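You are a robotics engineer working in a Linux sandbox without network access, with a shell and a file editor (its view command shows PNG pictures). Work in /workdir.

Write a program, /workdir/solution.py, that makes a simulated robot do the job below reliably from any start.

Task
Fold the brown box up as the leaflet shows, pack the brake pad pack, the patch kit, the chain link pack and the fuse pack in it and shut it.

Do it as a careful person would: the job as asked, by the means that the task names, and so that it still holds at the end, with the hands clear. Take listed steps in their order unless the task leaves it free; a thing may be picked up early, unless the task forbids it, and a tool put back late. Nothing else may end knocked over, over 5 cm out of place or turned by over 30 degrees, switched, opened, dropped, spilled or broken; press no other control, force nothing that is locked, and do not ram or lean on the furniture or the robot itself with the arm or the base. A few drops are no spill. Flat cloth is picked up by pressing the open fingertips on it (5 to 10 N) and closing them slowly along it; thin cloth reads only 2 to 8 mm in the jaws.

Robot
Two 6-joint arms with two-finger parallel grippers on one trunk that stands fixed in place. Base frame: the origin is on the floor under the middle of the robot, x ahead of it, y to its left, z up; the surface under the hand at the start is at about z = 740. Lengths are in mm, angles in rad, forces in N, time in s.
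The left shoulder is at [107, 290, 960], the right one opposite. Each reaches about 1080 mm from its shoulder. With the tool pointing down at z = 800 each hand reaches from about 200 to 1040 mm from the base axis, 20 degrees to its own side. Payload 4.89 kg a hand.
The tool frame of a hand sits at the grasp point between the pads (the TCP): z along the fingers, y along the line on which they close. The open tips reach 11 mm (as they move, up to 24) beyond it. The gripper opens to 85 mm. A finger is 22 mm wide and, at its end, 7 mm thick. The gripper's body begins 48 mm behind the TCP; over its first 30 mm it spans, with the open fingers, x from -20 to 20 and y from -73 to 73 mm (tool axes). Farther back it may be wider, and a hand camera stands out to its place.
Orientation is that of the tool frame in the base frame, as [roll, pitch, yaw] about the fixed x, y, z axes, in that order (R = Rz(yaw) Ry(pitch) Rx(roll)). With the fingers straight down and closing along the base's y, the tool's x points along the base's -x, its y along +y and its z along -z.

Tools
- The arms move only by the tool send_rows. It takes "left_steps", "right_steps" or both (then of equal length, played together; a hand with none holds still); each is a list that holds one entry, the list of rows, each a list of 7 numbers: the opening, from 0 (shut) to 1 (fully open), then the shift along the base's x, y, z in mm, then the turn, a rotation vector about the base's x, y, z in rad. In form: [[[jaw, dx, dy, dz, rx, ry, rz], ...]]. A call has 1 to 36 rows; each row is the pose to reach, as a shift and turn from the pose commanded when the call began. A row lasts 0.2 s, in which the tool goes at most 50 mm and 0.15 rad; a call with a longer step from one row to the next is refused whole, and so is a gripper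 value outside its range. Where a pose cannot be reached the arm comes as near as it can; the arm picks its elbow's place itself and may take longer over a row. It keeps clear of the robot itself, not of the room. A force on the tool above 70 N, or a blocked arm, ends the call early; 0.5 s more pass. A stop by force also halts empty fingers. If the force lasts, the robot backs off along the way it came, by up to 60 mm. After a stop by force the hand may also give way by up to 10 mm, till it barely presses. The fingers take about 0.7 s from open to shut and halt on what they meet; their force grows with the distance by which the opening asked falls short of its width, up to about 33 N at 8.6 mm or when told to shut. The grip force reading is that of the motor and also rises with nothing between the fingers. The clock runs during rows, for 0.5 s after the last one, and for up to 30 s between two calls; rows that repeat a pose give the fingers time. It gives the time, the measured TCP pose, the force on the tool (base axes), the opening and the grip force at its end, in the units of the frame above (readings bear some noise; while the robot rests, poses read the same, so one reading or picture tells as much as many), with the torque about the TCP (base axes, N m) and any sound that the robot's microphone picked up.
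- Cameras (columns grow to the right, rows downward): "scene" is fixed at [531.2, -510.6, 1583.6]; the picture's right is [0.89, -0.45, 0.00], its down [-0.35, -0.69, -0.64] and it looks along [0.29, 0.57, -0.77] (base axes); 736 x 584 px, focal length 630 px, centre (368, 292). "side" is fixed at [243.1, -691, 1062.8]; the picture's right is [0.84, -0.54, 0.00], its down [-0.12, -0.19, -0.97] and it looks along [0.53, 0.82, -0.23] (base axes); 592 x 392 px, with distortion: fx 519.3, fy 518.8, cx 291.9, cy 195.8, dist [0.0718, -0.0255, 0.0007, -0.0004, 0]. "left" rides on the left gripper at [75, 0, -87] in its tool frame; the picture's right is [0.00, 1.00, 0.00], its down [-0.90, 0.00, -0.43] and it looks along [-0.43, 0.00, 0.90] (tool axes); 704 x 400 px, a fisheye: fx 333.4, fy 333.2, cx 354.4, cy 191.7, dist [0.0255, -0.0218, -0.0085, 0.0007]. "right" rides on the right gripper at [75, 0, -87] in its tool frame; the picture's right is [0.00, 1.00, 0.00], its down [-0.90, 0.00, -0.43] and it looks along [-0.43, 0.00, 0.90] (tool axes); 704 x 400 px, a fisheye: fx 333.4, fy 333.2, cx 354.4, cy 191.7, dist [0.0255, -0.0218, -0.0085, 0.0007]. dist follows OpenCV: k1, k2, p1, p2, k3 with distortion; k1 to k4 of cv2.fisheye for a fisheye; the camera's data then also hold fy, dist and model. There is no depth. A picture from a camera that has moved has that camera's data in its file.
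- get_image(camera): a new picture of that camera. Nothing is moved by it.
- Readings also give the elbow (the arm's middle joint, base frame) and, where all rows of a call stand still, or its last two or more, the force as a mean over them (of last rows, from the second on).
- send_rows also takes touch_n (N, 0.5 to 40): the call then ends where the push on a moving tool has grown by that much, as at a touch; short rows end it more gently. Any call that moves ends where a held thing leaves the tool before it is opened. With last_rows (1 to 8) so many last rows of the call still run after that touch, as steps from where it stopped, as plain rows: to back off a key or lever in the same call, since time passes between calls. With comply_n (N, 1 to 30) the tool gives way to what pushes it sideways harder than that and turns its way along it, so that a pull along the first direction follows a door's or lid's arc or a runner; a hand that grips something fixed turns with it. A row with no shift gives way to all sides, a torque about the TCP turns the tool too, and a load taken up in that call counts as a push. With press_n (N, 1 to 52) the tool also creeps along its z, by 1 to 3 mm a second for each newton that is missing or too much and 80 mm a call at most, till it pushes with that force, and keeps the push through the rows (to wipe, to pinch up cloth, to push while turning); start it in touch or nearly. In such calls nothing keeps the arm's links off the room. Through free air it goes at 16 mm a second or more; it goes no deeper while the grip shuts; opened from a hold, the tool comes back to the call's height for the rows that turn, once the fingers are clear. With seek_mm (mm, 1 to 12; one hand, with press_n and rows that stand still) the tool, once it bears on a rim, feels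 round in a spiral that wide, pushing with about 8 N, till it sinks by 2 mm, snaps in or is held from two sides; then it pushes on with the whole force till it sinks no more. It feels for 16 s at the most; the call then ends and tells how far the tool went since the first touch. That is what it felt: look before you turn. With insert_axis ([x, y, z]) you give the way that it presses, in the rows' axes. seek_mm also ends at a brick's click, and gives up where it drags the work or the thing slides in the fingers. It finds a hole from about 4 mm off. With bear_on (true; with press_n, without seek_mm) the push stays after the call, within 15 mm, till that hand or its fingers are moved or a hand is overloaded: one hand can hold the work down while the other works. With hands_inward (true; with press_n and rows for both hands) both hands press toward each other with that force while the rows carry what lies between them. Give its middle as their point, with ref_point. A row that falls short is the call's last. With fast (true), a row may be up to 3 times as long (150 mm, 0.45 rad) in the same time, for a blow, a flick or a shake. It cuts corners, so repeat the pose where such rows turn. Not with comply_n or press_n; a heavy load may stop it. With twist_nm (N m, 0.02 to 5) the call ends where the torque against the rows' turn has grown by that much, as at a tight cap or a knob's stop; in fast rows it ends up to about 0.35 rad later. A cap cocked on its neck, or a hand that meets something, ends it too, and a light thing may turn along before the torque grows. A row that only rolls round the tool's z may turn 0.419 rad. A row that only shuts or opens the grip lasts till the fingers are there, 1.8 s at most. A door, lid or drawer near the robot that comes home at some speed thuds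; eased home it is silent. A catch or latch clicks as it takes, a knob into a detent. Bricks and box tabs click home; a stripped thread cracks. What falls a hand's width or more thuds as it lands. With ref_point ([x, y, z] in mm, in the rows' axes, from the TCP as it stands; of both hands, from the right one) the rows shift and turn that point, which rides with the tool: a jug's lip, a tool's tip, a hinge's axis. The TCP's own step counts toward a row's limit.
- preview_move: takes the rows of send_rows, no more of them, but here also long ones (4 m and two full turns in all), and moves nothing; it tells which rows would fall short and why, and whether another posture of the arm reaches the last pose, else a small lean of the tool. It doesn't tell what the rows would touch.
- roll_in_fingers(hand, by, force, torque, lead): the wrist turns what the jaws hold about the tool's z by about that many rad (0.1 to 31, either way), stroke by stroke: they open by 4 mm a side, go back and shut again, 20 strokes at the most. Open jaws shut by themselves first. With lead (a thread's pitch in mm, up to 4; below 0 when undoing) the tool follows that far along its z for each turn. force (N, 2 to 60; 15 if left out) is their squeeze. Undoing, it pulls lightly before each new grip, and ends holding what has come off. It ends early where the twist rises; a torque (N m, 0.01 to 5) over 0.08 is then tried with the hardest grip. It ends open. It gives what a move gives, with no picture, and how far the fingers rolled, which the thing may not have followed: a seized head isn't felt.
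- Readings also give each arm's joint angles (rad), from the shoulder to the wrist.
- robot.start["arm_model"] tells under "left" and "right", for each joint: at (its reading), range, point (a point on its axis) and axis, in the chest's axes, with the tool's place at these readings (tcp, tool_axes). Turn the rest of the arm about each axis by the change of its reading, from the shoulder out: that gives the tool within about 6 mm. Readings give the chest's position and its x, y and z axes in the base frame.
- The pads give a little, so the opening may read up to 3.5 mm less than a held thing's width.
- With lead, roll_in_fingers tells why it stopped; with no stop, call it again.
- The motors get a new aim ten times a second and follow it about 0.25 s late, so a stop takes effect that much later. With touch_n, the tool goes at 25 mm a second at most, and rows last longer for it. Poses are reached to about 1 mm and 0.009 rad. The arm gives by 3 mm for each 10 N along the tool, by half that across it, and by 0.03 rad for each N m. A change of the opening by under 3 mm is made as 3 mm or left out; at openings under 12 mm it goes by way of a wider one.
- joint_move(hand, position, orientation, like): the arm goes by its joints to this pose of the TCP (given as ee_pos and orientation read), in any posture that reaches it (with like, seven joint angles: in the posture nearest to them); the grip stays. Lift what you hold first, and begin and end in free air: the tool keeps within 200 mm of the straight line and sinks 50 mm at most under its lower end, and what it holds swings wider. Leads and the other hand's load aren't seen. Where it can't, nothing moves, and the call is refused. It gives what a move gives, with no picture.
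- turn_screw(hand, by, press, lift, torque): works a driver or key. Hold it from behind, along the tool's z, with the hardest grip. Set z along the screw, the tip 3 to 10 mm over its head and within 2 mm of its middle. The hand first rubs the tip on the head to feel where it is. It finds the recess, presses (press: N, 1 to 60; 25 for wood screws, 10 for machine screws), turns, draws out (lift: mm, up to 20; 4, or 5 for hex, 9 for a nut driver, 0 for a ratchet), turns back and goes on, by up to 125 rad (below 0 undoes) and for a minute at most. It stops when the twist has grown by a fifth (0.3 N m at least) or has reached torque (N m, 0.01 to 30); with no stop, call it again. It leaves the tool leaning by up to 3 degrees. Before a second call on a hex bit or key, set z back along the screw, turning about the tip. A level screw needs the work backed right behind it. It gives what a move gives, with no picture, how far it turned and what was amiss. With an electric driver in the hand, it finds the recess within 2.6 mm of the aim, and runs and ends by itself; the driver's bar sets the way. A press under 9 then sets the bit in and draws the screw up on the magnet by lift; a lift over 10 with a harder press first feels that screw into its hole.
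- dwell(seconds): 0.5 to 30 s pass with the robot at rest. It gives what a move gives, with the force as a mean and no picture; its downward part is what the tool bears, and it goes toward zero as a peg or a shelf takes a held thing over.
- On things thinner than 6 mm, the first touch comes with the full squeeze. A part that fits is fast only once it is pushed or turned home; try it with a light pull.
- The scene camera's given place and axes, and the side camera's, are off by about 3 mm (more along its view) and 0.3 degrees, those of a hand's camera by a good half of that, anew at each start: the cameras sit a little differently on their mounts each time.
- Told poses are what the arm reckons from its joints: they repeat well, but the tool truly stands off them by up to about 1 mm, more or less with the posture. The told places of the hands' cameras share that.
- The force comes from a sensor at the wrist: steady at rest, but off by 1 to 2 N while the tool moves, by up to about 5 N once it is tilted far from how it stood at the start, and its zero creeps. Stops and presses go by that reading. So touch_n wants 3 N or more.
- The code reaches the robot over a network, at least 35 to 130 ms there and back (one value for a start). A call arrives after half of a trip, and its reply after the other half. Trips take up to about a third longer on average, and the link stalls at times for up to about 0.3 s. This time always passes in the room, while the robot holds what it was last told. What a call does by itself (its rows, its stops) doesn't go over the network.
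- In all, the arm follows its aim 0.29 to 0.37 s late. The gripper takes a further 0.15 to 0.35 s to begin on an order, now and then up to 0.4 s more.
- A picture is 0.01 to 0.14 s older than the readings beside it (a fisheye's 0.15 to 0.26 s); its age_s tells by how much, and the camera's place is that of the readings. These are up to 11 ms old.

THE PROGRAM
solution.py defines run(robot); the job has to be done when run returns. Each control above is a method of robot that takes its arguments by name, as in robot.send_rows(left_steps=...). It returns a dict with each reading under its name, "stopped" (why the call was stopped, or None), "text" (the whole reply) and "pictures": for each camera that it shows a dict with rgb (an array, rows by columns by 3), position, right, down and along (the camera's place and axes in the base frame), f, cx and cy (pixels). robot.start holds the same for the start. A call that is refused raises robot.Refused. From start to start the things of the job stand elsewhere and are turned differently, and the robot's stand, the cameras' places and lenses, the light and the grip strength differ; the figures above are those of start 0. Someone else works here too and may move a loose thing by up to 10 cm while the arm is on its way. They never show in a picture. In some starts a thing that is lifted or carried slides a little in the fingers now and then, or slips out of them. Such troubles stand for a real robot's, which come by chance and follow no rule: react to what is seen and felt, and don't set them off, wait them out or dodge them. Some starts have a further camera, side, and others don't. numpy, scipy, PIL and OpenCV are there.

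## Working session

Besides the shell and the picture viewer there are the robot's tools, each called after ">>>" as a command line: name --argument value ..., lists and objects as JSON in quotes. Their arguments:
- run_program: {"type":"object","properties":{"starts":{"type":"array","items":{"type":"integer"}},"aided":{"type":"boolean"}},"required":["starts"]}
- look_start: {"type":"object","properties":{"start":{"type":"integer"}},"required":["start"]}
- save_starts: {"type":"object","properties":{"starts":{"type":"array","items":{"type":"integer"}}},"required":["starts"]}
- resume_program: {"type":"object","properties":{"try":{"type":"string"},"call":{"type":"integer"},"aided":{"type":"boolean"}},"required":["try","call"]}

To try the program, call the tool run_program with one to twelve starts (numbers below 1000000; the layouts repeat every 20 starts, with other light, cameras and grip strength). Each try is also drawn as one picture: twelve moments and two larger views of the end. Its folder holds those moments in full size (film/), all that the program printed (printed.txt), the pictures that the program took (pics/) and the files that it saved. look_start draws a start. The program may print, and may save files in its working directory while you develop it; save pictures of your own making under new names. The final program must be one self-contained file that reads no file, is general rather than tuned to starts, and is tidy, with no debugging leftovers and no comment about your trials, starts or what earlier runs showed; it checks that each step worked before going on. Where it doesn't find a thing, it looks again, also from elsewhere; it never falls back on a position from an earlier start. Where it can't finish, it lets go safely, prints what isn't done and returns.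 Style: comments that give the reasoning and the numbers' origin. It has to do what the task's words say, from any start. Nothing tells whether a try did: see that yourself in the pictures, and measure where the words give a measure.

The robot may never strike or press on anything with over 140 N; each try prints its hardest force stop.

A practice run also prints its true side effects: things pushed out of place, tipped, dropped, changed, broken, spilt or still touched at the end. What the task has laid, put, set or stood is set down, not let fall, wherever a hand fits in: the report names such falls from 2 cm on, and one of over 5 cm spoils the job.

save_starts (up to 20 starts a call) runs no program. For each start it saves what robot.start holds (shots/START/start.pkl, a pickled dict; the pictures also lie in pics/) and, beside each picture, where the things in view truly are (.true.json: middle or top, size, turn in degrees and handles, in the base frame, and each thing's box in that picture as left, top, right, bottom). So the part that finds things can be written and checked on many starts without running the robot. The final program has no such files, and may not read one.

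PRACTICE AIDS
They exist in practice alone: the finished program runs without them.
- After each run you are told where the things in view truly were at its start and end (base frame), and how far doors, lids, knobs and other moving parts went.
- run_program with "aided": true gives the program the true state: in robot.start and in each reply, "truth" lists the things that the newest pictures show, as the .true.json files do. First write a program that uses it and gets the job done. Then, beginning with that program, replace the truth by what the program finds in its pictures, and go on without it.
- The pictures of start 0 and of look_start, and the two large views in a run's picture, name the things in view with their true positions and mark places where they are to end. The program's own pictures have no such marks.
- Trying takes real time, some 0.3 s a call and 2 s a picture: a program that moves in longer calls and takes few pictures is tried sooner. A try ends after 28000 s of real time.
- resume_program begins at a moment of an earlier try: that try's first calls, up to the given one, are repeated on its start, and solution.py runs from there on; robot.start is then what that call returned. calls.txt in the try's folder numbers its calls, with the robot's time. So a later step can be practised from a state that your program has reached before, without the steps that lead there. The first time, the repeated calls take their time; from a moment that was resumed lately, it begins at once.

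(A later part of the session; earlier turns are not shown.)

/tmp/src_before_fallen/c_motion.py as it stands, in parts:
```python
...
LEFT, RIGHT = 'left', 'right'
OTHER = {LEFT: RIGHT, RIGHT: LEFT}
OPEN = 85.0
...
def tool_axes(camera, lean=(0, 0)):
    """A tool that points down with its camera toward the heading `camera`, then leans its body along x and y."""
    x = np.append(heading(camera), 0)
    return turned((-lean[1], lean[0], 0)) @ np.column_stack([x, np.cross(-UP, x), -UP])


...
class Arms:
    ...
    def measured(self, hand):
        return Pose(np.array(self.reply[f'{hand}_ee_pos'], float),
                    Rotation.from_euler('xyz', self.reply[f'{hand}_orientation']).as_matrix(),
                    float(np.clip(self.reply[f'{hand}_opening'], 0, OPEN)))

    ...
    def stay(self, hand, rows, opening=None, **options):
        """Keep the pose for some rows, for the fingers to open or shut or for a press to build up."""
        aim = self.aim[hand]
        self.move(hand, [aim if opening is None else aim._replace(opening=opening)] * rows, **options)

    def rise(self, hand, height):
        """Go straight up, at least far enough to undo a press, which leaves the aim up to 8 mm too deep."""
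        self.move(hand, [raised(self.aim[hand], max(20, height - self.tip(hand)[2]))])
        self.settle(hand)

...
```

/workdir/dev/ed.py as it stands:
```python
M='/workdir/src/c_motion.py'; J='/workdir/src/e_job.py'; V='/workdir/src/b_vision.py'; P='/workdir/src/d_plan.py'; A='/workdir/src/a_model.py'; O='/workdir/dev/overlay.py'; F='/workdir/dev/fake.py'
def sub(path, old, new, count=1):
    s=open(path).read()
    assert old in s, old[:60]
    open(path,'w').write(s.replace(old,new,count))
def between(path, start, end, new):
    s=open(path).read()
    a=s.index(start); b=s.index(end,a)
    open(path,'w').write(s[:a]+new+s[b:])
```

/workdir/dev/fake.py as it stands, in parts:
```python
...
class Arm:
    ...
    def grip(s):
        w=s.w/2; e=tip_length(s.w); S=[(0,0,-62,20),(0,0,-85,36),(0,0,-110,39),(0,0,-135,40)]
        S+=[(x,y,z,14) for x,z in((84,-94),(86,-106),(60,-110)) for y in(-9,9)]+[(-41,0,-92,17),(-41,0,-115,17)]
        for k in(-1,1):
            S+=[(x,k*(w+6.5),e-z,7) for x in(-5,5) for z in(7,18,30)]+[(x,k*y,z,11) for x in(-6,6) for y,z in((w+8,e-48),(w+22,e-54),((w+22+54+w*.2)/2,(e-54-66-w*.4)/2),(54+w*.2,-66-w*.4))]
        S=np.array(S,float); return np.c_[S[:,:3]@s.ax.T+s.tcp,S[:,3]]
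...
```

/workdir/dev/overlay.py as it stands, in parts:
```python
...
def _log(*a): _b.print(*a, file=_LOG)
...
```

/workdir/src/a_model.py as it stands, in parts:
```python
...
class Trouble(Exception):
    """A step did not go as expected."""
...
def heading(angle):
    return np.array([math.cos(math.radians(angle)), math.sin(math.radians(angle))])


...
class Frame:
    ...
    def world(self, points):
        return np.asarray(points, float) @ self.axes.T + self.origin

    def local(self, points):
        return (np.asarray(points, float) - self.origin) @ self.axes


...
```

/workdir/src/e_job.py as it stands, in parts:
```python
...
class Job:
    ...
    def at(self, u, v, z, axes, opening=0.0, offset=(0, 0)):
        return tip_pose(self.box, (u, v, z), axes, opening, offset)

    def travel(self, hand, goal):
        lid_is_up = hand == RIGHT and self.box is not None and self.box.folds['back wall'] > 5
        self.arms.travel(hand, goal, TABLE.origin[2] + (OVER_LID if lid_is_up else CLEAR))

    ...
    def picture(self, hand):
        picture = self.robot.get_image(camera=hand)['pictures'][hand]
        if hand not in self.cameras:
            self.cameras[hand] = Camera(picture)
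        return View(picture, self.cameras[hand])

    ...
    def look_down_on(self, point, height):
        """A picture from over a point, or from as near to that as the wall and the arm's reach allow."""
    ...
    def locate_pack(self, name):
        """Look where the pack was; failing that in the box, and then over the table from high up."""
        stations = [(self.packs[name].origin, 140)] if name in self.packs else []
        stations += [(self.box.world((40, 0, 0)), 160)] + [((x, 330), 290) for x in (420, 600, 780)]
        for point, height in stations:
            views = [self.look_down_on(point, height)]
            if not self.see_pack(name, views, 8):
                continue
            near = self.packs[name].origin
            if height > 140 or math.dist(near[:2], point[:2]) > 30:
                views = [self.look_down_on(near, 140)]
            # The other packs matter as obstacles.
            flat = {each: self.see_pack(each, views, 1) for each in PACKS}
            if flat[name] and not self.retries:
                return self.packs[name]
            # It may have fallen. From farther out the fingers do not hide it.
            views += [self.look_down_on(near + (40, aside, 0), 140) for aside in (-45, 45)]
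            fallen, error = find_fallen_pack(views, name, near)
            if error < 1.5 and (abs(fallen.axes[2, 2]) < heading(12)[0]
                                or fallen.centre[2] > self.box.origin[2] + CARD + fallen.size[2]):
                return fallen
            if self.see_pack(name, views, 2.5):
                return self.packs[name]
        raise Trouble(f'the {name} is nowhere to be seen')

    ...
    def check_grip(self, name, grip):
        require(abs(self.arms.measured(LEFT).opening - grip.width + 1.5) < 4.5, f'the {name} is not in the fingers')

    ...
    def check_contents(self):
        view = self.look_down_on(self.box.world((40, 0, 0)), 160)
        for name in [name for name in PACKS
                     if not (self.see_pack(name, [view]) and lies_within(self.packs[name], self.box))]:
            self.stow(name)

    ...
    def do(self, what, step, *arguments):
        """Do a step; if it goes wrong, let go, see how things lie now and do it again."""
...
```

>>> resume_program --try "034_start30" --call 248 --aided true

```text
start 30: the program ran to its end; ended at 902 s after 104 calls; force stops 0; side effects: none; picture: runs/035_start30/film.png
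truly, at the start (base frame, mm): brown box middle [509.0, 112.0, 741.0], turned 173.0 degrees; brake pad pack middle [646.0, 541.0, 750.0], turned 66.0 degrees; brown box inside top [508.0, 110.0, 743.0], turned 173.0 degrees; patch kit middle [546.0, 561.0, 750.0], turned -87.0 degrees; chain link pack middle [536.0, 370.0, 749.0], turned -28.0 degrees; fuse pack middle [710.0, 368.0, 749.0], turned -66.0 degrees; brown box back wall middle [495.0, 1.0, 741.0], turned to -0.0 degrees (shut 90.0, open 0.0); brown box right back ear middle [375.0, 16.0, 741.0], turned to 0.0 degrees (shut 90.0, open 0.0); brown box right side middle [388.0, 126.0, 741.0], turned to 0.0 degrees (shut 90.0, open 0.0); brown box left back ear middle [616.0, -13.0, 741.0], turned to 0.0 degrees (shut 90.0, open 0.0); brown box left side middle [629.0, 97.0, 741.0], turned to 0.0 degrees (shut 90.0, open 0.0); brown box lid middle [483.0, -104.0, 741.0], turned to 0.0 degrees (shut 90.0, open 0.0); brown box front wall middle [522.0, 222.0, 741.0], turned to -0.0 degrees (shut 90.0, open 0.0); brown box right lid wing middle [372.0, -94.0, 741.0], turned to 0.0 degrees (shut 90.0, open 0.0); brown box right front ear middle [402.0, 237.0, 741.0], turned to -0.0 degrees (shut 90.0, open 0.0); brown box inner wall middle [528.0, 277.0, 741.0], turned to -0.0 degrees (shut 90.0, open 0.0)
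truly, at the end (base frame, mm): brown box middle [483.0, 134.0, 741.0], turned 177.0 degrees; brake pad pack middle [444.0, 105.0, 753.0], turned 177.0 degrees; brown box inside top [483.0, 132.0, 743.0], turned 177.0 degrees; patch kit middle [524.0, 168.0, 753.0], turned -3.0 degrees; chain link pack middle [447.0, 171.0, 752.0], turned -3.0 degrees; fuse pack middle [520.0, 101.0, 752.0], turned -3.0 degrees; brown box wall top middle [488.0, 218.0, 790.0], turned to 92.2 degrees (shut 90.0, open 0.0); brown box front wall middle [488.0, 221.0, 766.0], turned to 89.4 degrees (shut 90.0, open 0.0); brown box lid flap middle [487.0, 209.0, 771.0], turned to 87.1 degrees (shut 90.0, open 0.0); brown box inner wall middle [487.0, 214.0, 766.0], turned to 87.0 degrees (shut 90.0, open 0.0); brown box right front ear middle [420.0, 221.0, 766.0], turned to 89.6 degrees (shut 90.0, open 0.0); brown box left front ear middle [555.0, 214.0, 766.0], turned to 89.6 degrees (shut 90.0, open 0.0); brown box lid middle [483.0, 127.0, 791.0], turned to 92.5 degrees (shut 90.0, open 0.0); brown box right lid wing middle [392.0, 135.0, 772.0], turned to 91.0 degrees (shut 90.0, open 0.0); brown box right side middle [387.0, 139.0, 766.0], turned to 89.8 degrees (shut 90.0, open 0.0); brown box left lid wing middle [574.0, 126.0, 772.0], turned to 92.2 degrees (shut 90.0, open 0.0)
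truly, parts that move: brown box back wall turns from 90 (shut) to 0 (open) degrees: -0 at the start, -1.7 to 90.5 on the way, 87.4 at the end; brown box right back ear turns from 90 (shut) to 0 (open) degrees: 0 at the start, -43.8 to 152.4 on the way, 89.4 at the end; brown box right side turns from 90 (shut) to 0 (open) degrees: 0 at the start, 0 to 150.6 on the way, 89.8 at the end; brown box left back ear turns from 90 (shut) to 0 (open) degrees: 0 at the start, -46.4 to 152.4 on the way, 89.4 at the end; brown box left side turns from 90 (shut) to 0 (open) degrees: 0 at the start, 0 to 151.3 on the way, 89.9 at the end; brown box lid turns from 90 (shut) to 0 (open) degrees: 0 at the start, -0.3 to 92.5 on the way, 92.5 at the end; brown box front wall turns from 90 (shut) to 0 (open) degrees: -0 at the start, -0 to 90.6 on the way, 89.4 at the end; brown box right lid wing turns from 90 (shut) to 0 (open) degrees: 0 at the start, 0 to 155.5 on the way, 91 at the end
The box is folded, packed and shut.
```

```bash
cd /workdir && ./sm 35; ./lg 35 | sed -n 1,40p; ./lg 34_30 | awk '$1>=248 && $1<=275'
```

```text
#### 035_start30
314 PACK pic[16] check_contents:1322 brake pad pack ok=False [66 46 20] err [-0.7 -1.3] 0.3 true [-37 -30 13]
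slides 0 done: Sn=90 Enf=90 Enb=89 Efb=89 WT=92 IW=87 BW=87 LID=92 FL=87 Wn=91 Sf=90 FW=89 Wf=92 Eff=90 END t 902 calls 352 cpu 5
#### 035_start30
== pack the patch kit (call 248, t 686)
 249 689.4 l look_down_on:1203 tip[47.3 414.7 140] F[-0 0 -0] w84.9 Sn=90 Enf=90 Enb=90 Efb=90 WT=93 IW=86 BW=39 FL=51 Wn=91 Sf=90 FW=89 Wf=93 Eff=90 BOX 482 133 y-3.0 t0
 250 PACK pic[1] locate_pack:1212 patch kit ok=True [72 36 21] err [1.7 -0.4] 0.2 true [44 431 10]
 251 691.3 l look_down_on:1203 tip[87.7 387.5 140.1] F[-0 0 -0] w84.9 
 253 693.0 l look_down_on:1203 tip[86.9 408.1 139.8] F[0 -0 0] w84.9 
 254 FALLEN pic[1, 2, 3] patch kit e0.39 at [45.5 431.1 11.1] up [0 -3 10] err [1.6 -0.3 0.9] true tilt 0 0.8s
 255 700.6 l pick_fallen:1263 tip[44.8 430.7 64.5] F[-0 0 0] w82.1 
 256 702.2 l grasp:1233 tip[44.9 430.9 64.5] F[0 0 1] w82.1 
 257 705.2 l grasp:1234 tip[45.1 431.3 10.5] F[-0 0 0] w82.1 
 258 707.5 l grasp:1236 tip[45.6 431.3 7.2] F[-0 0 0] w72.0 
 259 709.1 l pick_fallen:1269 tip[45.5 431.4 129.4] F[-0 0 -0] w72.0 
 261 718.9 l carry:1286 tip[-0.3 165.2 70.2] F[-0 0 -0] w72.0 
 262 722.2 l put:1298 tip[0.9 165.6 14.3] F[0 0 1] w72.0 TOUCH
 263 724.4 l put:1302 tip[0.9 165.7 16] F[0 0 0] w76.8 
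 264 725.8 l put:1304 tip[0.3 165.3 109.8] F[-0 0 -1] w76.8 
 265 729.7 l look_down_on:1203 tip[0.5 164.5 139.9] F[-0 1 -1] w84.9 
 266 PACK pic[4] locate_pack:1212 patch kit ok=True [72 36 21] err [-0.1 -0.6] -0.0 true [1 163 10]
 267 731.7 l pick:1243 tip[0.8 162.6 65.5] F[-0 0 0] w84.9 
 268 PACK pic[5] pick:1245 patch kit ok=True [72 36 21] err [-0.2 -0.4] 0.3 true [1 163 10]
 269 733.5 l pick:1253 tip[0.9 162.5 66.2] F[-0 0 -1] w48.1 
 270 735.1 l grasp:1233 tip[0.8 162.5 66.1] F[-0 0 -1] w48.1 
 271 738.2 l grasp:1234 tip[0.9 162.4 8.3] F[0 0 0] w48.1 
 272 740.8 l grasp:1236 tip[0.8 162.4 6.7] F[0 0 1] w36.1 
 273 743.2 l carry:1286 tip[37.8 37.1 72.7] F[0 1 -0] w36.1 
 274 SEE pic[6] put:1293 ok=True n64 sh0.85 sp1.58 err [0.4 -1.7 -0.2] 0.2 0.1s 
 275 745.0 l carry:1286 tip[37.8 37.1 72.4] F[0 1 -1] w36.1 
 276 748.6 l put:1298 tip[38.7 37 9.5] F[1 1 0] w36.1 TOUCH
 277 750.5 l put:1302 tip[38.6 37.1 10.2] F[0 1 0] w40.7 
 278 751.9 l put:1304 tip[37.7 36.8 110.3] F[0 1 -1] w40.7 
 279 754.1 l look_down_on:1203 tip[38.5 36.8 139.7] F[0 0 -1] w85.1 
 280 PACK pic[7] locate_pack:1212 patch kit ok=True [72 36 21] err [1.3 0.1] 0.4 true [38 37 13]
 done: Sn=90 Enf=90 Enb=90 Efb=90 WT=93 IW=86 BW=39 FL=51 Wn=91 Sf=90 FW=89 Wf=93 Eff=90
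== pack the chain link pack (call 280, t 754)
 281 757.0 l look_down_on:1203 tip[42.2 240.4 140.1] F[0 -0 -0] w85.1 
 282 PACK pic[8] locate_pack:1212 chain link pack ok=True [54 38 18] err [0 0.6] -0.7 true [43 240 9]
 283 759.7 l pick:1243 tip[42.9 240.3 65] F[-0 0 0] w85.1 
 284 PACK pic[9] pick:1245 chain link pack ok=True [54 38 18] err [-0.4 0.7] -0.6 true [43 240 9]
 285 761.5 l pick:1253 tip[42 240.9 66.5] F[0 0 -0] w50.4 
 286 763.0 l grasp:1233 tip[42 240.9 66.5] F[0 0 -1] w50.4 
 248 PACK pic[37] locate_pack:1141 brake pad pack ok=True [66 46 20] err [1 -0.4] 0.4 true [-38 -30 13]
 248 PACK pic[37] locate_pack:1146 brake pad pack ok=True [66 46 20] err [1 -0.4] 0.4 true [-38 -30 13]
 248 PACK pic[37] locate_pack:1146 patch kit ok=True [72 36 21] err [3.2 -1.9] -4.9 true [44 431 10]
 248 PACK pic[37] locate_pack:1146 chain link pack ok=True [54 38 18] err [-0.3 -0] -0.6 true [43 240 9]
 249 690.0 l look_down_on:1132 tip[47.4 414.6 140.2] F[0 -0 -0] w84.9 
 250 PACK pic[38] locate_pack:1141 patch kit ok=True [72 36 21] err [1.8 -0.2] 0.1 true [44 431 10]
 250 PACK pic[38] locate_pack:1146 chain link pack ok=True [54 38 18] err [-0.2 -0.1] -0.8 true [43 240 9]
 251 694.4 l pick:1156 tip[46 431.3 64.9] F[-0 0 0] w84.9 
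 252 PACK pic[39] pick:1158 patch kit ok=True [72 36 21] err [0.6 0.3] 0.2 true [44 431 10]
 253 696.2 l pick:1171 tip[44.6 431.4 38] F[0 0 0] w48.1 
 254 698.2 l pick:1172 tip[44.5 431.6 8.9] F[0 0 -0] w48.1 
 255 700.5 l pick:1173 tip[44.4 431.7 7.3] F[-0 1 -0] w36.1 
 256 703.5 l put:1193 tip[-0.8 165 70.2] F[-0 1 -0] w36.1 
 257 707.2 l put:1202 tip[0.9 164.9 7.4] F[0 1 0] w36.1 TOUCH
 258 709.3 l put:1205 tip[0.8 165 8.1] F[0 0 -0] w40.7 
 259 710.7 l put:1206 tip[0.9 165.1 109.9] F[-0 0 -1] w40.7 
 260 714.7 l look_down_on:1132 tip[0.1 164.6 140.2] F[0 0 -1] w85.1 
 261 PACK pic[40] locate_pack:1141 patch kit ok=True [72 36 21] err [1 -0.1] -0.3 true [1 165 10]
 261 PACK pic[40] locate_pack:1146 brake pad pack ok=True [66 46 20] err [-0.1 -0.9] -0.1 true [-38 -30 13]
 261 PACK pic[40] locate_pack:1146 chain link pack ok=True [54 38 18] err [0.1 0.6] -0.3 true [43 240 9]
 261 PACK pic[40] locate_pack:1146 fuse pack ok=True [56 40 19] err [1.1 0.6] 0.2 true [217 246 9]
 262 719.6 l pick:1156 tip[1.6 164.7 64.8] F[0 0 0] w85.1 
 263 PACK pic[41] pick:1158 patch kit ok=True [72 36 21] err [0.3 -0.2] -0.4 true [1 165 10]
 264 721.4 l pick:1171 tip[1.6 165.2 37.3] F[0 1 -0] w48.1 
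 265 723.3 l pick:1172 tip[1.8 165.2 8.6] F[-0 1 0] w48.1 
 266 725.7 l pick:1173 tip[1.7 165.2 6.9] F[-0 0 0] w36.1 
 268 730.7 l put:1193 tip[38 36.8 72.2] F[0 1 -0] w0.0 BOX 482 131 y-2.8 t0
 268 730.7 l put:1193 tip[38 36.8 72.2] F[0 1 -0] w0.0 
 269 731.6 l let_go:1288 tip[37.8 36.7 110.3] F[-0 0 -0] w0.0 
 270 732.6 r let_go:1288 tip[-22 -288 289.7] F[0 0 -0] w85.1 
 271 734.3 r regain_box:837 tip[-39.8 -249.6 270] F[1 -0 1] w85.1 
 272 736.9 l regain_box:837 tip[-40.3 150 269.6] F[0 -0 -0] w84.9 
 274 SEE pic[42, 43] regain_box:838 ok=True n530 sh0.91 sp0.43 err [0.1 0.3 -0.2] -0.3 0.2s 
 275 739.5 l look_down_on:1132 tip[1.1 165.7 140.6] F[-0 0 -0] w84.9 
```

```bash
cd /workdir && cat dev/rp.py | head -60; cat dev/pall.py; python3 dev/rp.py 35 raw 2 1 1 2 3 16
```

```text
"""pictures of a run with the state of the program"""
import sys,glob,pickle; sys.path[:0]=['.','dev']
from vt import *
import vt
def rundir(n): n=str(n).split('_'); return glob.glob('/workdir/runs/%03d_start%s'%(int(n[0]),n[1] if n[1:] else '*'))[0]
def infos(n): return {i['n']:i for i in pickle.load(open(rundir(n)+'/picinfo.pkl','rb'))}
def getview(n,i):
    fs=sorted(f for f in glob.glob(rundir(n)+'/pics/*.png') if not f.split('/')[-1].startswith('000'))
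    f=fs[i['n']-1]; assert i['hand'] in f,(f,i['n'])
    cam=object.__new__(Camera); cam.cast=i['cast']; cam.mount=i['mount']
    return View(load(f),cam)
def raw(v): return (255*(v.picture['rgb']/255.)**.75).astype(np.uint8).copy()
def label(im,t): cv2.putText(im,t,(60,22),cv2.FONT_HERSHEY_SIMPLEX,.6,(255,255,0),2); return im
if __name__=='__main__':
    n=sys.argv[1]; I=infos(n); mode=sys.argv[2]; cols=int(sys.argv[3]); sc=float(sys.argv[4])
    ims=[]
    for k in map(int,sys.argv[5:]):
        v=getview(n,I[k]); ims.append(label(raw(v) if mode=='raw' else draw(v,Box(*I[k]['box'])),'%d %s'%(k,I[k]['who'])))
    tile(ims,cols,scale=sc)
def plot(A,curves,true,title):
    im=np.full((150,300,3),255,np.uint8); X=lambda a:int((a-A[0])/(A[-1]-A[0])*296+2)
    for a in range(0,121,30): cv2.line(im,(X(a),20),(X(a),149),(220,220,220))
    cv2.line(im,(X(true),20),(X(true),149),(255,0,0))
    for sc,c in zip(curves,((0,0,255),(0,160,0),(0,0,0))):
        cv2.polylines(im,[np.array([(X(a),int(145-(s-sc.min())*110)) for a,s in zip(A,sc)])],False,c,1,cv2.LINE_AA)
    cv2.putText(im,title,(4,14),cv2.FONT_HERSHEY_SIMPLEX,.45,(0,0,0),1); cv2.rectangle(im,(0,0),(299,149),(0,0,0)); return im
from rp import *
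for n in sys.argv[1:]:
  I=infos(n); E=[]
  for k,i in I.items():
    if not any(w in i['who'] for w in ('look_down','pick','survey')): continue
    v=getview(n,i)
    for name in PACKS:
        T=i['T'].get(name)
        z=743 if T and T['centre'][2]-PACKS[name][0][2]/2>741.6 else 740
        p,e=find_pack(v,name,z,lambda p:np.hypot(p[0]-60,p[1]-420)<1050)
        if T is None:
            if e<2.5: print(n,k,i['who'],name,'not in truth',round(e,2),p.origin)
            continue
        if p is None: continue
        d=np.linalg.norm((p.origin-T['centre'])[:2]); a=wrapped(p.yaw-T['yaw'],180); E.append((e,d,abs(a)))
        if e<2.5 and (d>4.5 or abs(a)>5 or p.size[2]>25): print(n,k,i['who'],name,'e%.2f d%.1f a%.1f'%(e,d,a),p.size)
  E=np.array(E); print(n,len(E),'median',np.median(E,0).round(2).tolist())
```

View /workdir/v/b.png

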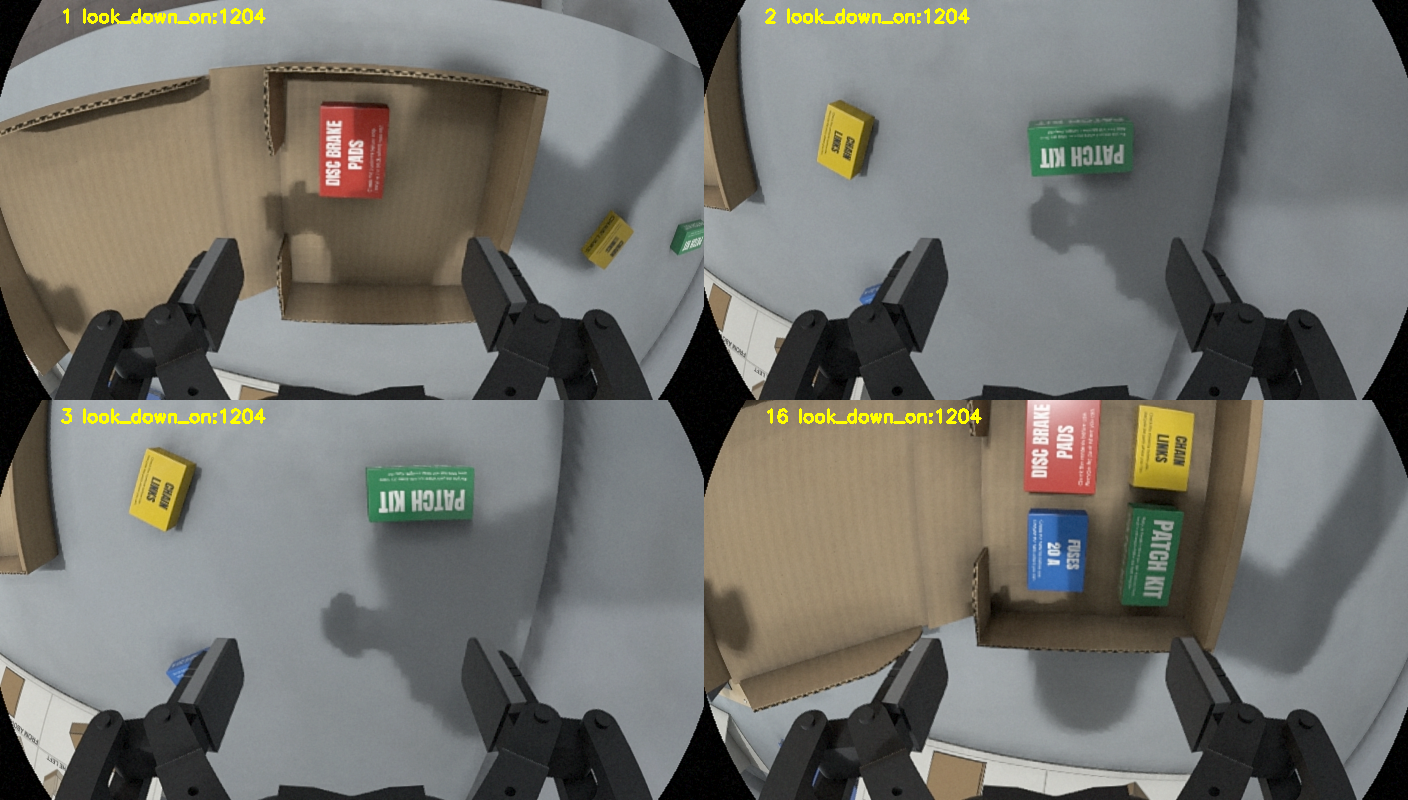

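```bash
cd /workdir && PYTHONPATH=dev python3 - <<'E'
from ed import *
sub(J,"""            # It may have fallen. From farther out the fingers do not hide it.
""","""            # It may have fallen. From farther out the fingers do not hide it. Print on a side face can
            # feign a tilt of nearly 20 degrees, and up to 25 the usual grip will do.
""")
sub(J,"heading(12)[0]","heading(25)[0]")
sub(J,"view = self.look_down_on(self.box.world((40, 0, 0)), 160)","view = self.look_down_on(self.box.origin, 180)")
sub(J,"stations += [(self.box.world((40, 0, 0)), 160)] +","stations += [(self.box.origin, 180)] +")
E
cat > dev/x_retry.py <<'E'

# begin the resumed step as a retry, from wherever the hands are
_init1 = Job.__init__
def _init2(self, robot):
    _init1(self, robot)
    self.arms.aim = {h: self.arms.measured(h) for h in OTHER}
    self.set_down = set(_SETDOWN) if '_SETDOWN' in globals() else self.set_down
Job.__init__ = _init2
_first = [True]
def _wrap(fn):
    def f(self, *a):
        if _first: _first.pop(); raise Trouble('dev: as a retry')
        return fn(self, *a)
    return f
Job.stow, Job.shut = _wrap(Job.stow), _wrap(Job.shut)
E
sed -i 's/if not f.split(.\/.)\[-1\].startswith(.000.))/&/' dev/rp.py; ls runs/035_start30/pics | head -5; ./mk --resume 34_30 "patch kit" --extra dev/x_retry.py --until "pack the chain link pack"
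```

```text
297_left.json
297_left.png
299_left.json
299_left.png
302_left.json
resume try 034_start30 call 248 pack the patch kit
```

>>> resume_program --try "034_start30" --call 268 --aided true

```text
start 30: the program ran to its end; ended at 789 s after 33 calls; force stops 0; side effects: spare patches was dropped, not set down; patch kit was let fall 5 cm into its place; picture: runs/036_start30/film.png
truly, at the start (base frame, mm): brown box middle [509.0, 112.0, 741.0], turned 173.0 degrees; brake pad pack middle [646.0, 541.0, 750.0], turned 66.0 degrees; brown box inside top [508.0, 110.0, 743.0], turned 173.0 degrees; patch kit middle [546.0, 561.0, 750.0], turned -87.0 degrees; chain link pack middle [536.0, 370.0, 749.0], turned -28.0 degrees; fuse pack middle [710.0, 368.0, 749.0], turned -66.0 degrees; brown box back wall middle [495.0, 1.0, 741.0], turned to -0.0 degrees (shut 90.0, open 0.0); brown box right back ear middle [375.0, 16.0, 741.0], turned to 0.0 degrees (shut 90.0, open 0.0); brown box right side middle [388.0, 126.0, 741.0], turned to 0.0 degrees (shut 90.0, open 0.0); brown box left back ear middle [616.0, -13.0, 741.0], turned to 0.0 degrees (shut 90.0, open 0.0); brown box left side middle [629.0, 97.0, 741.0], turned to 0.0 degrees (shut 90.0, open 0.0); brown box lid middle [483.0, -104.0, 741.0], turned to 0.0 degrees (shut 90.0, open 0.0); brown box front wall middle [522.0, 222.0, 741.0], turned to -0.0 degrees (shut 90.0, open 0.0); brown box right lid wing middle [372.0, -94.0, 741.0], turned to 0.0 degrees (shut 90.0, open 0.0); brown box right front ear middle [402.0, 237.0, 741.0], turned to -0.0 degrees (shut 90.0, open 0.0); brown box inner wall middle [528.0, 277.0, 741.0], turned to -0.0 degrees (shut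 90.0, open 0.0)
truly, at the end (base frame, mm): brown box middle [482.0, 133.0, 741.0], turned 177.0 degrees; brake pad pack middle [443.0, 104.0, 753.0], turned 177.0 degrees; brown box inside top [482.0, 131.0, 743.0], turned 177.0 degrees; patch kit middle [522.0, 168.0, 753.0], turned -3.0 degrees; chain link pack middle [536.0, 370.0, 749.0], turned -28.0 degrees; fuse pack middle [710.0, 368.0, 749.0], turned -66.0 degrees; brown box wall top middle [486.0, 216.0, 790.0], turned to 92.6 degrees (shut 90.0, open 0.0); brown box lid flap middle [470.0, -118.0, 895.0], turned to 51.2 degrees (shut 90.0, open 0.0); brown box front wall middle [487.0, 220.0, 766.0], turned to 89.4 degrees (shut 90.0, open 0.0); brown box inner wall middle [486.0, 212.0, 766.0], turned to 86.5 degrees (shut 90.0, open 0.0); brown box left side middle [579.0, 128.0, 766.0], turned to 89.9 degrees (shut 90.0, open 0.0); brown box right front ear middle [419.0, 219.0, 766.0], turned to 89.6 degrees (shut 90.0, open 0.0); brown box right lid wing middle [382.0, -41.0, 840.0], turned to 91.4 degrees (shut 90.0, open 0.0); brown box left back ear middle [547.0, 46.0, 766.0], turned to 90.0 degrees (shut 90.0, open 0.0); brown box lid middle [473.0, -55.0, 824.0], turned to -0.3 degrees (shut 90.0, open 0.0); brown box right side middle [386.0, 138.0, 766.0], turned to 89.9 degrees (shut 90.0, open 0.0)
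truly, parts that move: brown box back wall turns from 90 (shut) to 0 (open) degrees: -0 at the start, -0 to 39.1 on the way, 39.1 at the end; brown box right back ear turns from 90 (shut) to 0 (open) degrees: 0 at the start, 0 to 90 on the way, 90 at the end; brown box right side turns from 90 (shut) to 0 (open) degrees: 0 at the start, 0 to 89.9 on the way, 89.9 at the end; brown box left back ear turns from 90 (shut) to 0 (open) degrees: 0 at the start, 0 to 90 on the way, 90 at the end; brown box left side turns from 90 (shut) to 0 (open) degrees: 0 at the start, 0 to 89.9 on the way, 89.9 at the end; brown box lid turns from 90 (shut) to 0 (open) degrees: 0 at the start, -0.3 to 0 on the way, -0.3 at the end; brown box front wall turns from 90 (shut) to 0 (open) degrees: -0 at the start, -0 to 89.4 on the way, 89.4 at the end; brown box right lid wing turns from 90 (shut) to 0 (open) degrees: 0 at the start, 0 to 91.4 on the way, 91.4 at the end
pack the patch kit: dev: as a retry
```

```bash
cd /workdir && ./lg 36
```

```text
#### 036_start30
== pack the patch kit (call 248, t 732)
PRINT pack the patch kit: dev: as a retry
 249 734.3 l let_go:1398 tip[49.4 -1.9 76] F[-0 1 -0] w60.0 Sn=90 Sf=90 Enf=90 Enb=90 Efb=90 FW=89 WT=93 IW=86 BW=39 FL=51 Wn=91 Wf=93 Eff=90 BOX 482 133 y-3.0 t0
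 250 735.3 l let_go:1399 tip[48.9 -2.3 110.1] F[0 0 -0] w60.0 
 251 736.5 r let_go:1399 tip[-22.1 -288.2 289.4] F[0 0 0] w85.1 
 252 738.2 r regain_box:908 tip[-40.1 -249.6 270.5] F[1 -0 1] w85.1 
 253 740.8 l regain_box:908 tip[-39.8 150 270.1] F[0 -0 -1] w84.9 
 255 SEE pic[1, 2] regain_box:909 ok=True n568 sh0.94 sp0.32 err [0.5 0.6 -0.2] 0.2 7.0s shape 42 1
 256 751.0 l look_down_on:1203 tip[45.4 414.1 139.7] F[0 0 0] w84.9 
 257 PACK pic[3] locate_pack:1212 patch kit ok=True [72 36 21] err [1.7 -21.9] -21.7 true [49 -4 13]
 258 754.7 l look_down_on:1203 tip[52.1 -26.6 140.4] F[-0 1 -0] w84.9 
 260 756.8 l look_down_on:1203 tip[94.8 -68.1 140] F[-0 1 -0] w84.9 
 262 758.8 l look_down_on:1203 tip[89.8 21.6 140.1] F[0 -0 0] w84.9 
 263 FALLEN pic[4, 5, 6] patch kit e0.46 at [49.1 -2.7 16.4] up [-0 1 10] err [-0.3 1.1 3.3] true tilt 0 1.1s
 263 PACK pic[4, 5, 6] locate_pack:1228 patch kit ok=True [72 36 21] err [0.3 0.7] -0.5 true [49 -4 13]
 264 762.5 l pick:1244 tip[49.7 -3.2 67.9] F[0 0 0] w84.9 
 265 PACK pic[7] pick:1246 patch kit ok=True [72 36 21] err [0.3 0.6] -0.1 true [49 -4 13]
 266 764.3 l pick:1254 tip[49.7 -3.2 69.8] F[0 0 -0] w48.1 
 267 765.9 l grasp:1234 tip[49.7 -3.2 69.8] F[0 1 -0] w48.1 
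 268 769.0 l grasp:1235 tip[50.2 -3.2 11.7] F[0 0 0] w48.1 
 269 771.4 l grasp:1237 tip[50 -3.2 9.9] F[0 0 0] w36.1 
 270 773.7 l carry:1287 tip[38.7 37.6 73] F[0 -0 -1] w36.1 
 271 SEE pic[8] put:1294 ok=True n65 sh0.89 sp1.64 err [-0.8 -0.9 -0.2] 0.1 0.1s 
 272 775.5 l carry:1287 tip[37.6 36.4 72.8] F[0 1 -0] w36.1 
 273 779.1 l put:1299 tip[37.9 36.9 9.8] F[1 0 1] w36.1 TOUCH
 274 781.3 l put:1303 tip[37.9 36.9 10.4] F[0 0 0] w40.7 
 275 782.6 l put:1305 tip[37.9 36.9 110] F[-0 0 -0] w40.7 
 276 784.9 l look_down_on:1203 tip[38 37.2 140] F[-0 1 -1] w85.1 
 277 PACK pic[9] locate_pack:1212 patch kit ok=True [72 36 21] err [1.1 0.3] 0.3 true [37 37 13]
 278 787.0 l look_down_on:1203 tip[80.7 -6.1 140.3] F[-1 0 -0] w85.1 
 280 789.0 l look_down_on:1203 tip[76.6 83.8 139.7] F[-0 -0 -0] w85.1 
 281 FALLEN pic[9, 10, 11] patch kit e0.71 at [37.2 37.1 17.3] up [-0 0 -10] err [-0.1 0.5 4.1] true tilt 0 1.0s
 281 PACK pic[9, 10, 11] locate_pack:1228 patch kit ok=True [72 36 21] err [1.1 0.3] 0.3 true [37 37 13]
 done: Sn=90 Sf=90 Enf=90 Enb=90 Efb=90 FW=89 WT=93 IW=86 BW=39 FL=51 Wn=91 Wf=93 Eff=90
stopped for dev
END t 789 calls 281 cpu 11
```

```bash
cd /workdir && sed -n '244,272p' runs/034_start30/calls.txt | cut -c1-220; ls runs/034_start30/pics | sed -n '75,95p'
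```

```text
244 680.5 s send_rows
245 682.6 s send_rows
246 684.0 s send_rows
247 685.5 s send_rows
248 685.6 s get_image
249 690.0 s send_rows
250 690.1 s get_image
251 694.4 s send_rows
252 694.5 s get_image
253 696.2 s send_rows
254 698.2 s send_rows
255 700.5 s send_rows
256 703.5 s send_rows
257 707.2 s send_rows
258 709.3 s send_rows
259 710.7 s send_rows
260 714.7 s send_rows
261 714.7 s get_image
262 719.6 s send_rows
263 719.7 s get_image
264 721.4 s send_rows
265 723.3 s send_rows
266 725.7 s send_rows
267 728.7 s send_rows
268 730.7 s send_rows
269 731.6 s send_rows
270 732.6 s send_rows
271 734.3 s send_rows
272 736.9 s send_rows
283_left.json
283_left.png
285_left.json
285_left.png
290_left.json
290_left.png
296_left.json
296_left.png
298_left.json
298_left.png
301_left.json
301_left.png
310_left.json
310_left.png
312_left.json
312_left.png
323_left.json
323_left.png
324_right.json
324_right.png
326_left.json
```

```bash
cd /workdir && cat > dev/x_drop0.py <<'E'

# dev only: the first direct carry loses its pack at _DROP = (u, v, z of tips, camera, lean_x, lean_y)
_put0 = Job.put
_left = list(_DROP)
def _put(self, name, grip, height):
    if grip.direct and _left:
        u, v, z, cam, lx, ly = _left.pop(0)
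        self.arms.travel(LEFT, self.at(u, v, z, tool_axes(cam, (lx, ly)), grip.width)._replace(opening=0), 740 + 80)
        self.arms.stay(LEFT, 6, opening=OPEN); self.arms.rise(LEFT, 740 + 130); self.arms.stay(LEFT, 6, opening=0)
        self.picture(LEFT); T = self.robot.T.get(name)
        _log('DROPPED', name, self.box.local(T['centre']), T.get('yaw'), T.get('tilt'))
        self.check_grip(name, grip)
    _put0(self, name, grip, height)
Job.put = _put
E
cat > drop <<'E'
#!/bin/bash
# ./drop RUN_start step until "[(...)]"
(echo "_DROP = $4"; cat dev/x_drop0.py) > /tmp/x_drop.py
./mk --resume $1 "$2" --until "$3" --extra /tmp/x_drop.py
E
chmod +x drop; ./drop 34_30 "patch kit" "pack the chain link pack" "[(10,108,70,90,0,0),(20,55,70,90,0,0),(-20,-8,50,180,0,0)]"
```

```text
resume try 034_start30 call 248 pack the patch kit
```

>>> resume_program --try "034_start30" --call 248 --aided true

```text
start 30: the program ran to its end; ended at 999 s after 168 calls; force stops 0; side effects: none; picture: runs/037_start30/film.png
truly, at the start (base frame, mm): brown box middle [509.0, 112.0, 741.0], turned 173.0 degrees; brake pad pack middle [646.0, 541.0, 750.0], turned 66.0 degrees; brown box inside top [508.0, 110.0, 743.0], turned 173.0 degrees; patch kit middle [546.0, 561.0, 750.0], turned -87.0 degrees; chain link pack middle [536.0, 370.0, 749.0], turned -28.0 degrees; fuse pack middle [710.0, 368.0, 749.0], turned -66.0 degrees; brown box back wall middle [495.0, 1.0, 741.0], turned to -0.0 degrees (shut 90.0, open 0.0); brown box right back ear middle [375.0, 16.0, 741.0], turned to 0.0 degrees (shut 90.0, open 0.0); brown box right side middle [388.0, 126.0, 741.0], turned to 0.0 degrees (shut 90.0, open 0.0); brown box left back ear middle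 [616.0, -13.0, 741.0], turned to 0.0 degrees (shut 90.0, open 0.0); brown box left side middle [629.0, 97.0, 741.0], turned to 0.0 degrees (shut 90.0, open 0.0); brown box lid middle [483.0, -104.0, 741.0], turned to 0.0 degrees (shut 90.0, open 0.0); brown box front wall middle [522.0, 222.0, 741.0], turned to -0.0 degrees (shut 90.0, open 0.0); brown box right lid wing middle [372.0, -94.0, 741.0], turned to 0.0 degrees (shut 90.0, open 0.0); brown box right front ear middle [402.0, 237.0, 741.0], turned to -0.0 degrees (shut 90.0, open 0.0); brown box inner wall middle [528.0, 277.0, 741.0], turned to -0.0 degrees (shut 90.0, open 0.0)
truly, at the end (base frame, mm): brown box middle [482.0, 133.0, 741.0], turned 177.0 degrees; brake pad pack middle [443.0, 104.0, 753.0], turned 177.0 degrees; brown box inside top [482.0, 131.0, 743.0], turned 177.0 degrees; patch kit middle [522.0, 168.0, 753.0], turned -3.0 degrees; chain link pack middle [536.0, 370.0, 749.0], turned -28.0 degrees; fuse pack middle [710.0, 368.0, 749.0], turned -66.0 degrees; brown box wall top middle [486.0, 216.0, 790.0], turned to 92.6 degrees (shut 90.0, open 0.0); brown box lid flap middle [470.0, -118.0, 895.0], turned to 51.2 degrees (shut 90.0, open 0.0); brown box front wall middle [487.0, 220.0, 766.0], turned to 89.4 degrees (shut 90.0, open 0.0); brown box inner wall middle [486.0, 212.0, 766.0], turned to 86.5 degrees (shut 90.0, open 0.0); brown box left side middle [579.0, 128.0, 766.0], turned to 89.9 degrees (shut 90.0, open 0.0); brown box right lid wing middle [382.0, -41.0, 840.0], turned to 91.4 degrees (shut 90.0, open 0.0); brown box left back ear middle [547.0, 46.0, 766.0], turned to 90.0 degrees (shut 90.0, open 0.0); brown box lid middle [473.0, -55.0, 824.0], turned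 to -0.3 degrees (shut 90.0, open 0.0); brown box right side middle [386.0, 138.0, 766.0], turned to 89.9 degrees (shut 90.0, open 0.0); brown box left lid wing middle [564.0, -50.0, 840.0], turned to 92.9 degrees (shut 90.0, open 0.0)
truly, parts that move: brown box back wall turns from 90 (shut) to 0 (open) degrees: -0 at the start, -0 to 39.1 on the way, 39.1 at the end; brown box right back ear turns from 90 (shut) to 0 (open) degrees: 0 at the start, 0 to 90 on the way, 90 at the end; brown box right side turns from 90 (shut) to 0 (open) degrees: 0 at the start, 0 to 89.9 on the way, 89.9 at the end; brown box left back ear turns from 90 (shut) to 0 (open) degrees: 0 at the start, 0 to 90 on the way, 90 at the end; brown box left side turns from 90 (shut) to 0 (open) degrees: 0 at the start, 0 to 89.9 on the way, 89.9 at the end; brown box lid turns from 90 (shut) to 0 (open) degrees: 0 at the start, -0.3 to 0 on the way, -0.3 at the end; brown box front wall turns from 90 (shut) to 0 (open) degrees: -0 at the start, -0 to 89.4 on the way, 89.4 at the end; brown box right lid wing turns from 90 (shut) to 0 (open) degrees: 0 at the start, 0 to 91.4 on the way, 91.4 at the end
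pack the patch kit: the patch kit is not in the fingers
pack the patch kit: the patch kit is not in the fingers
pack the patch kit: the patch kit is not in the fingers
```

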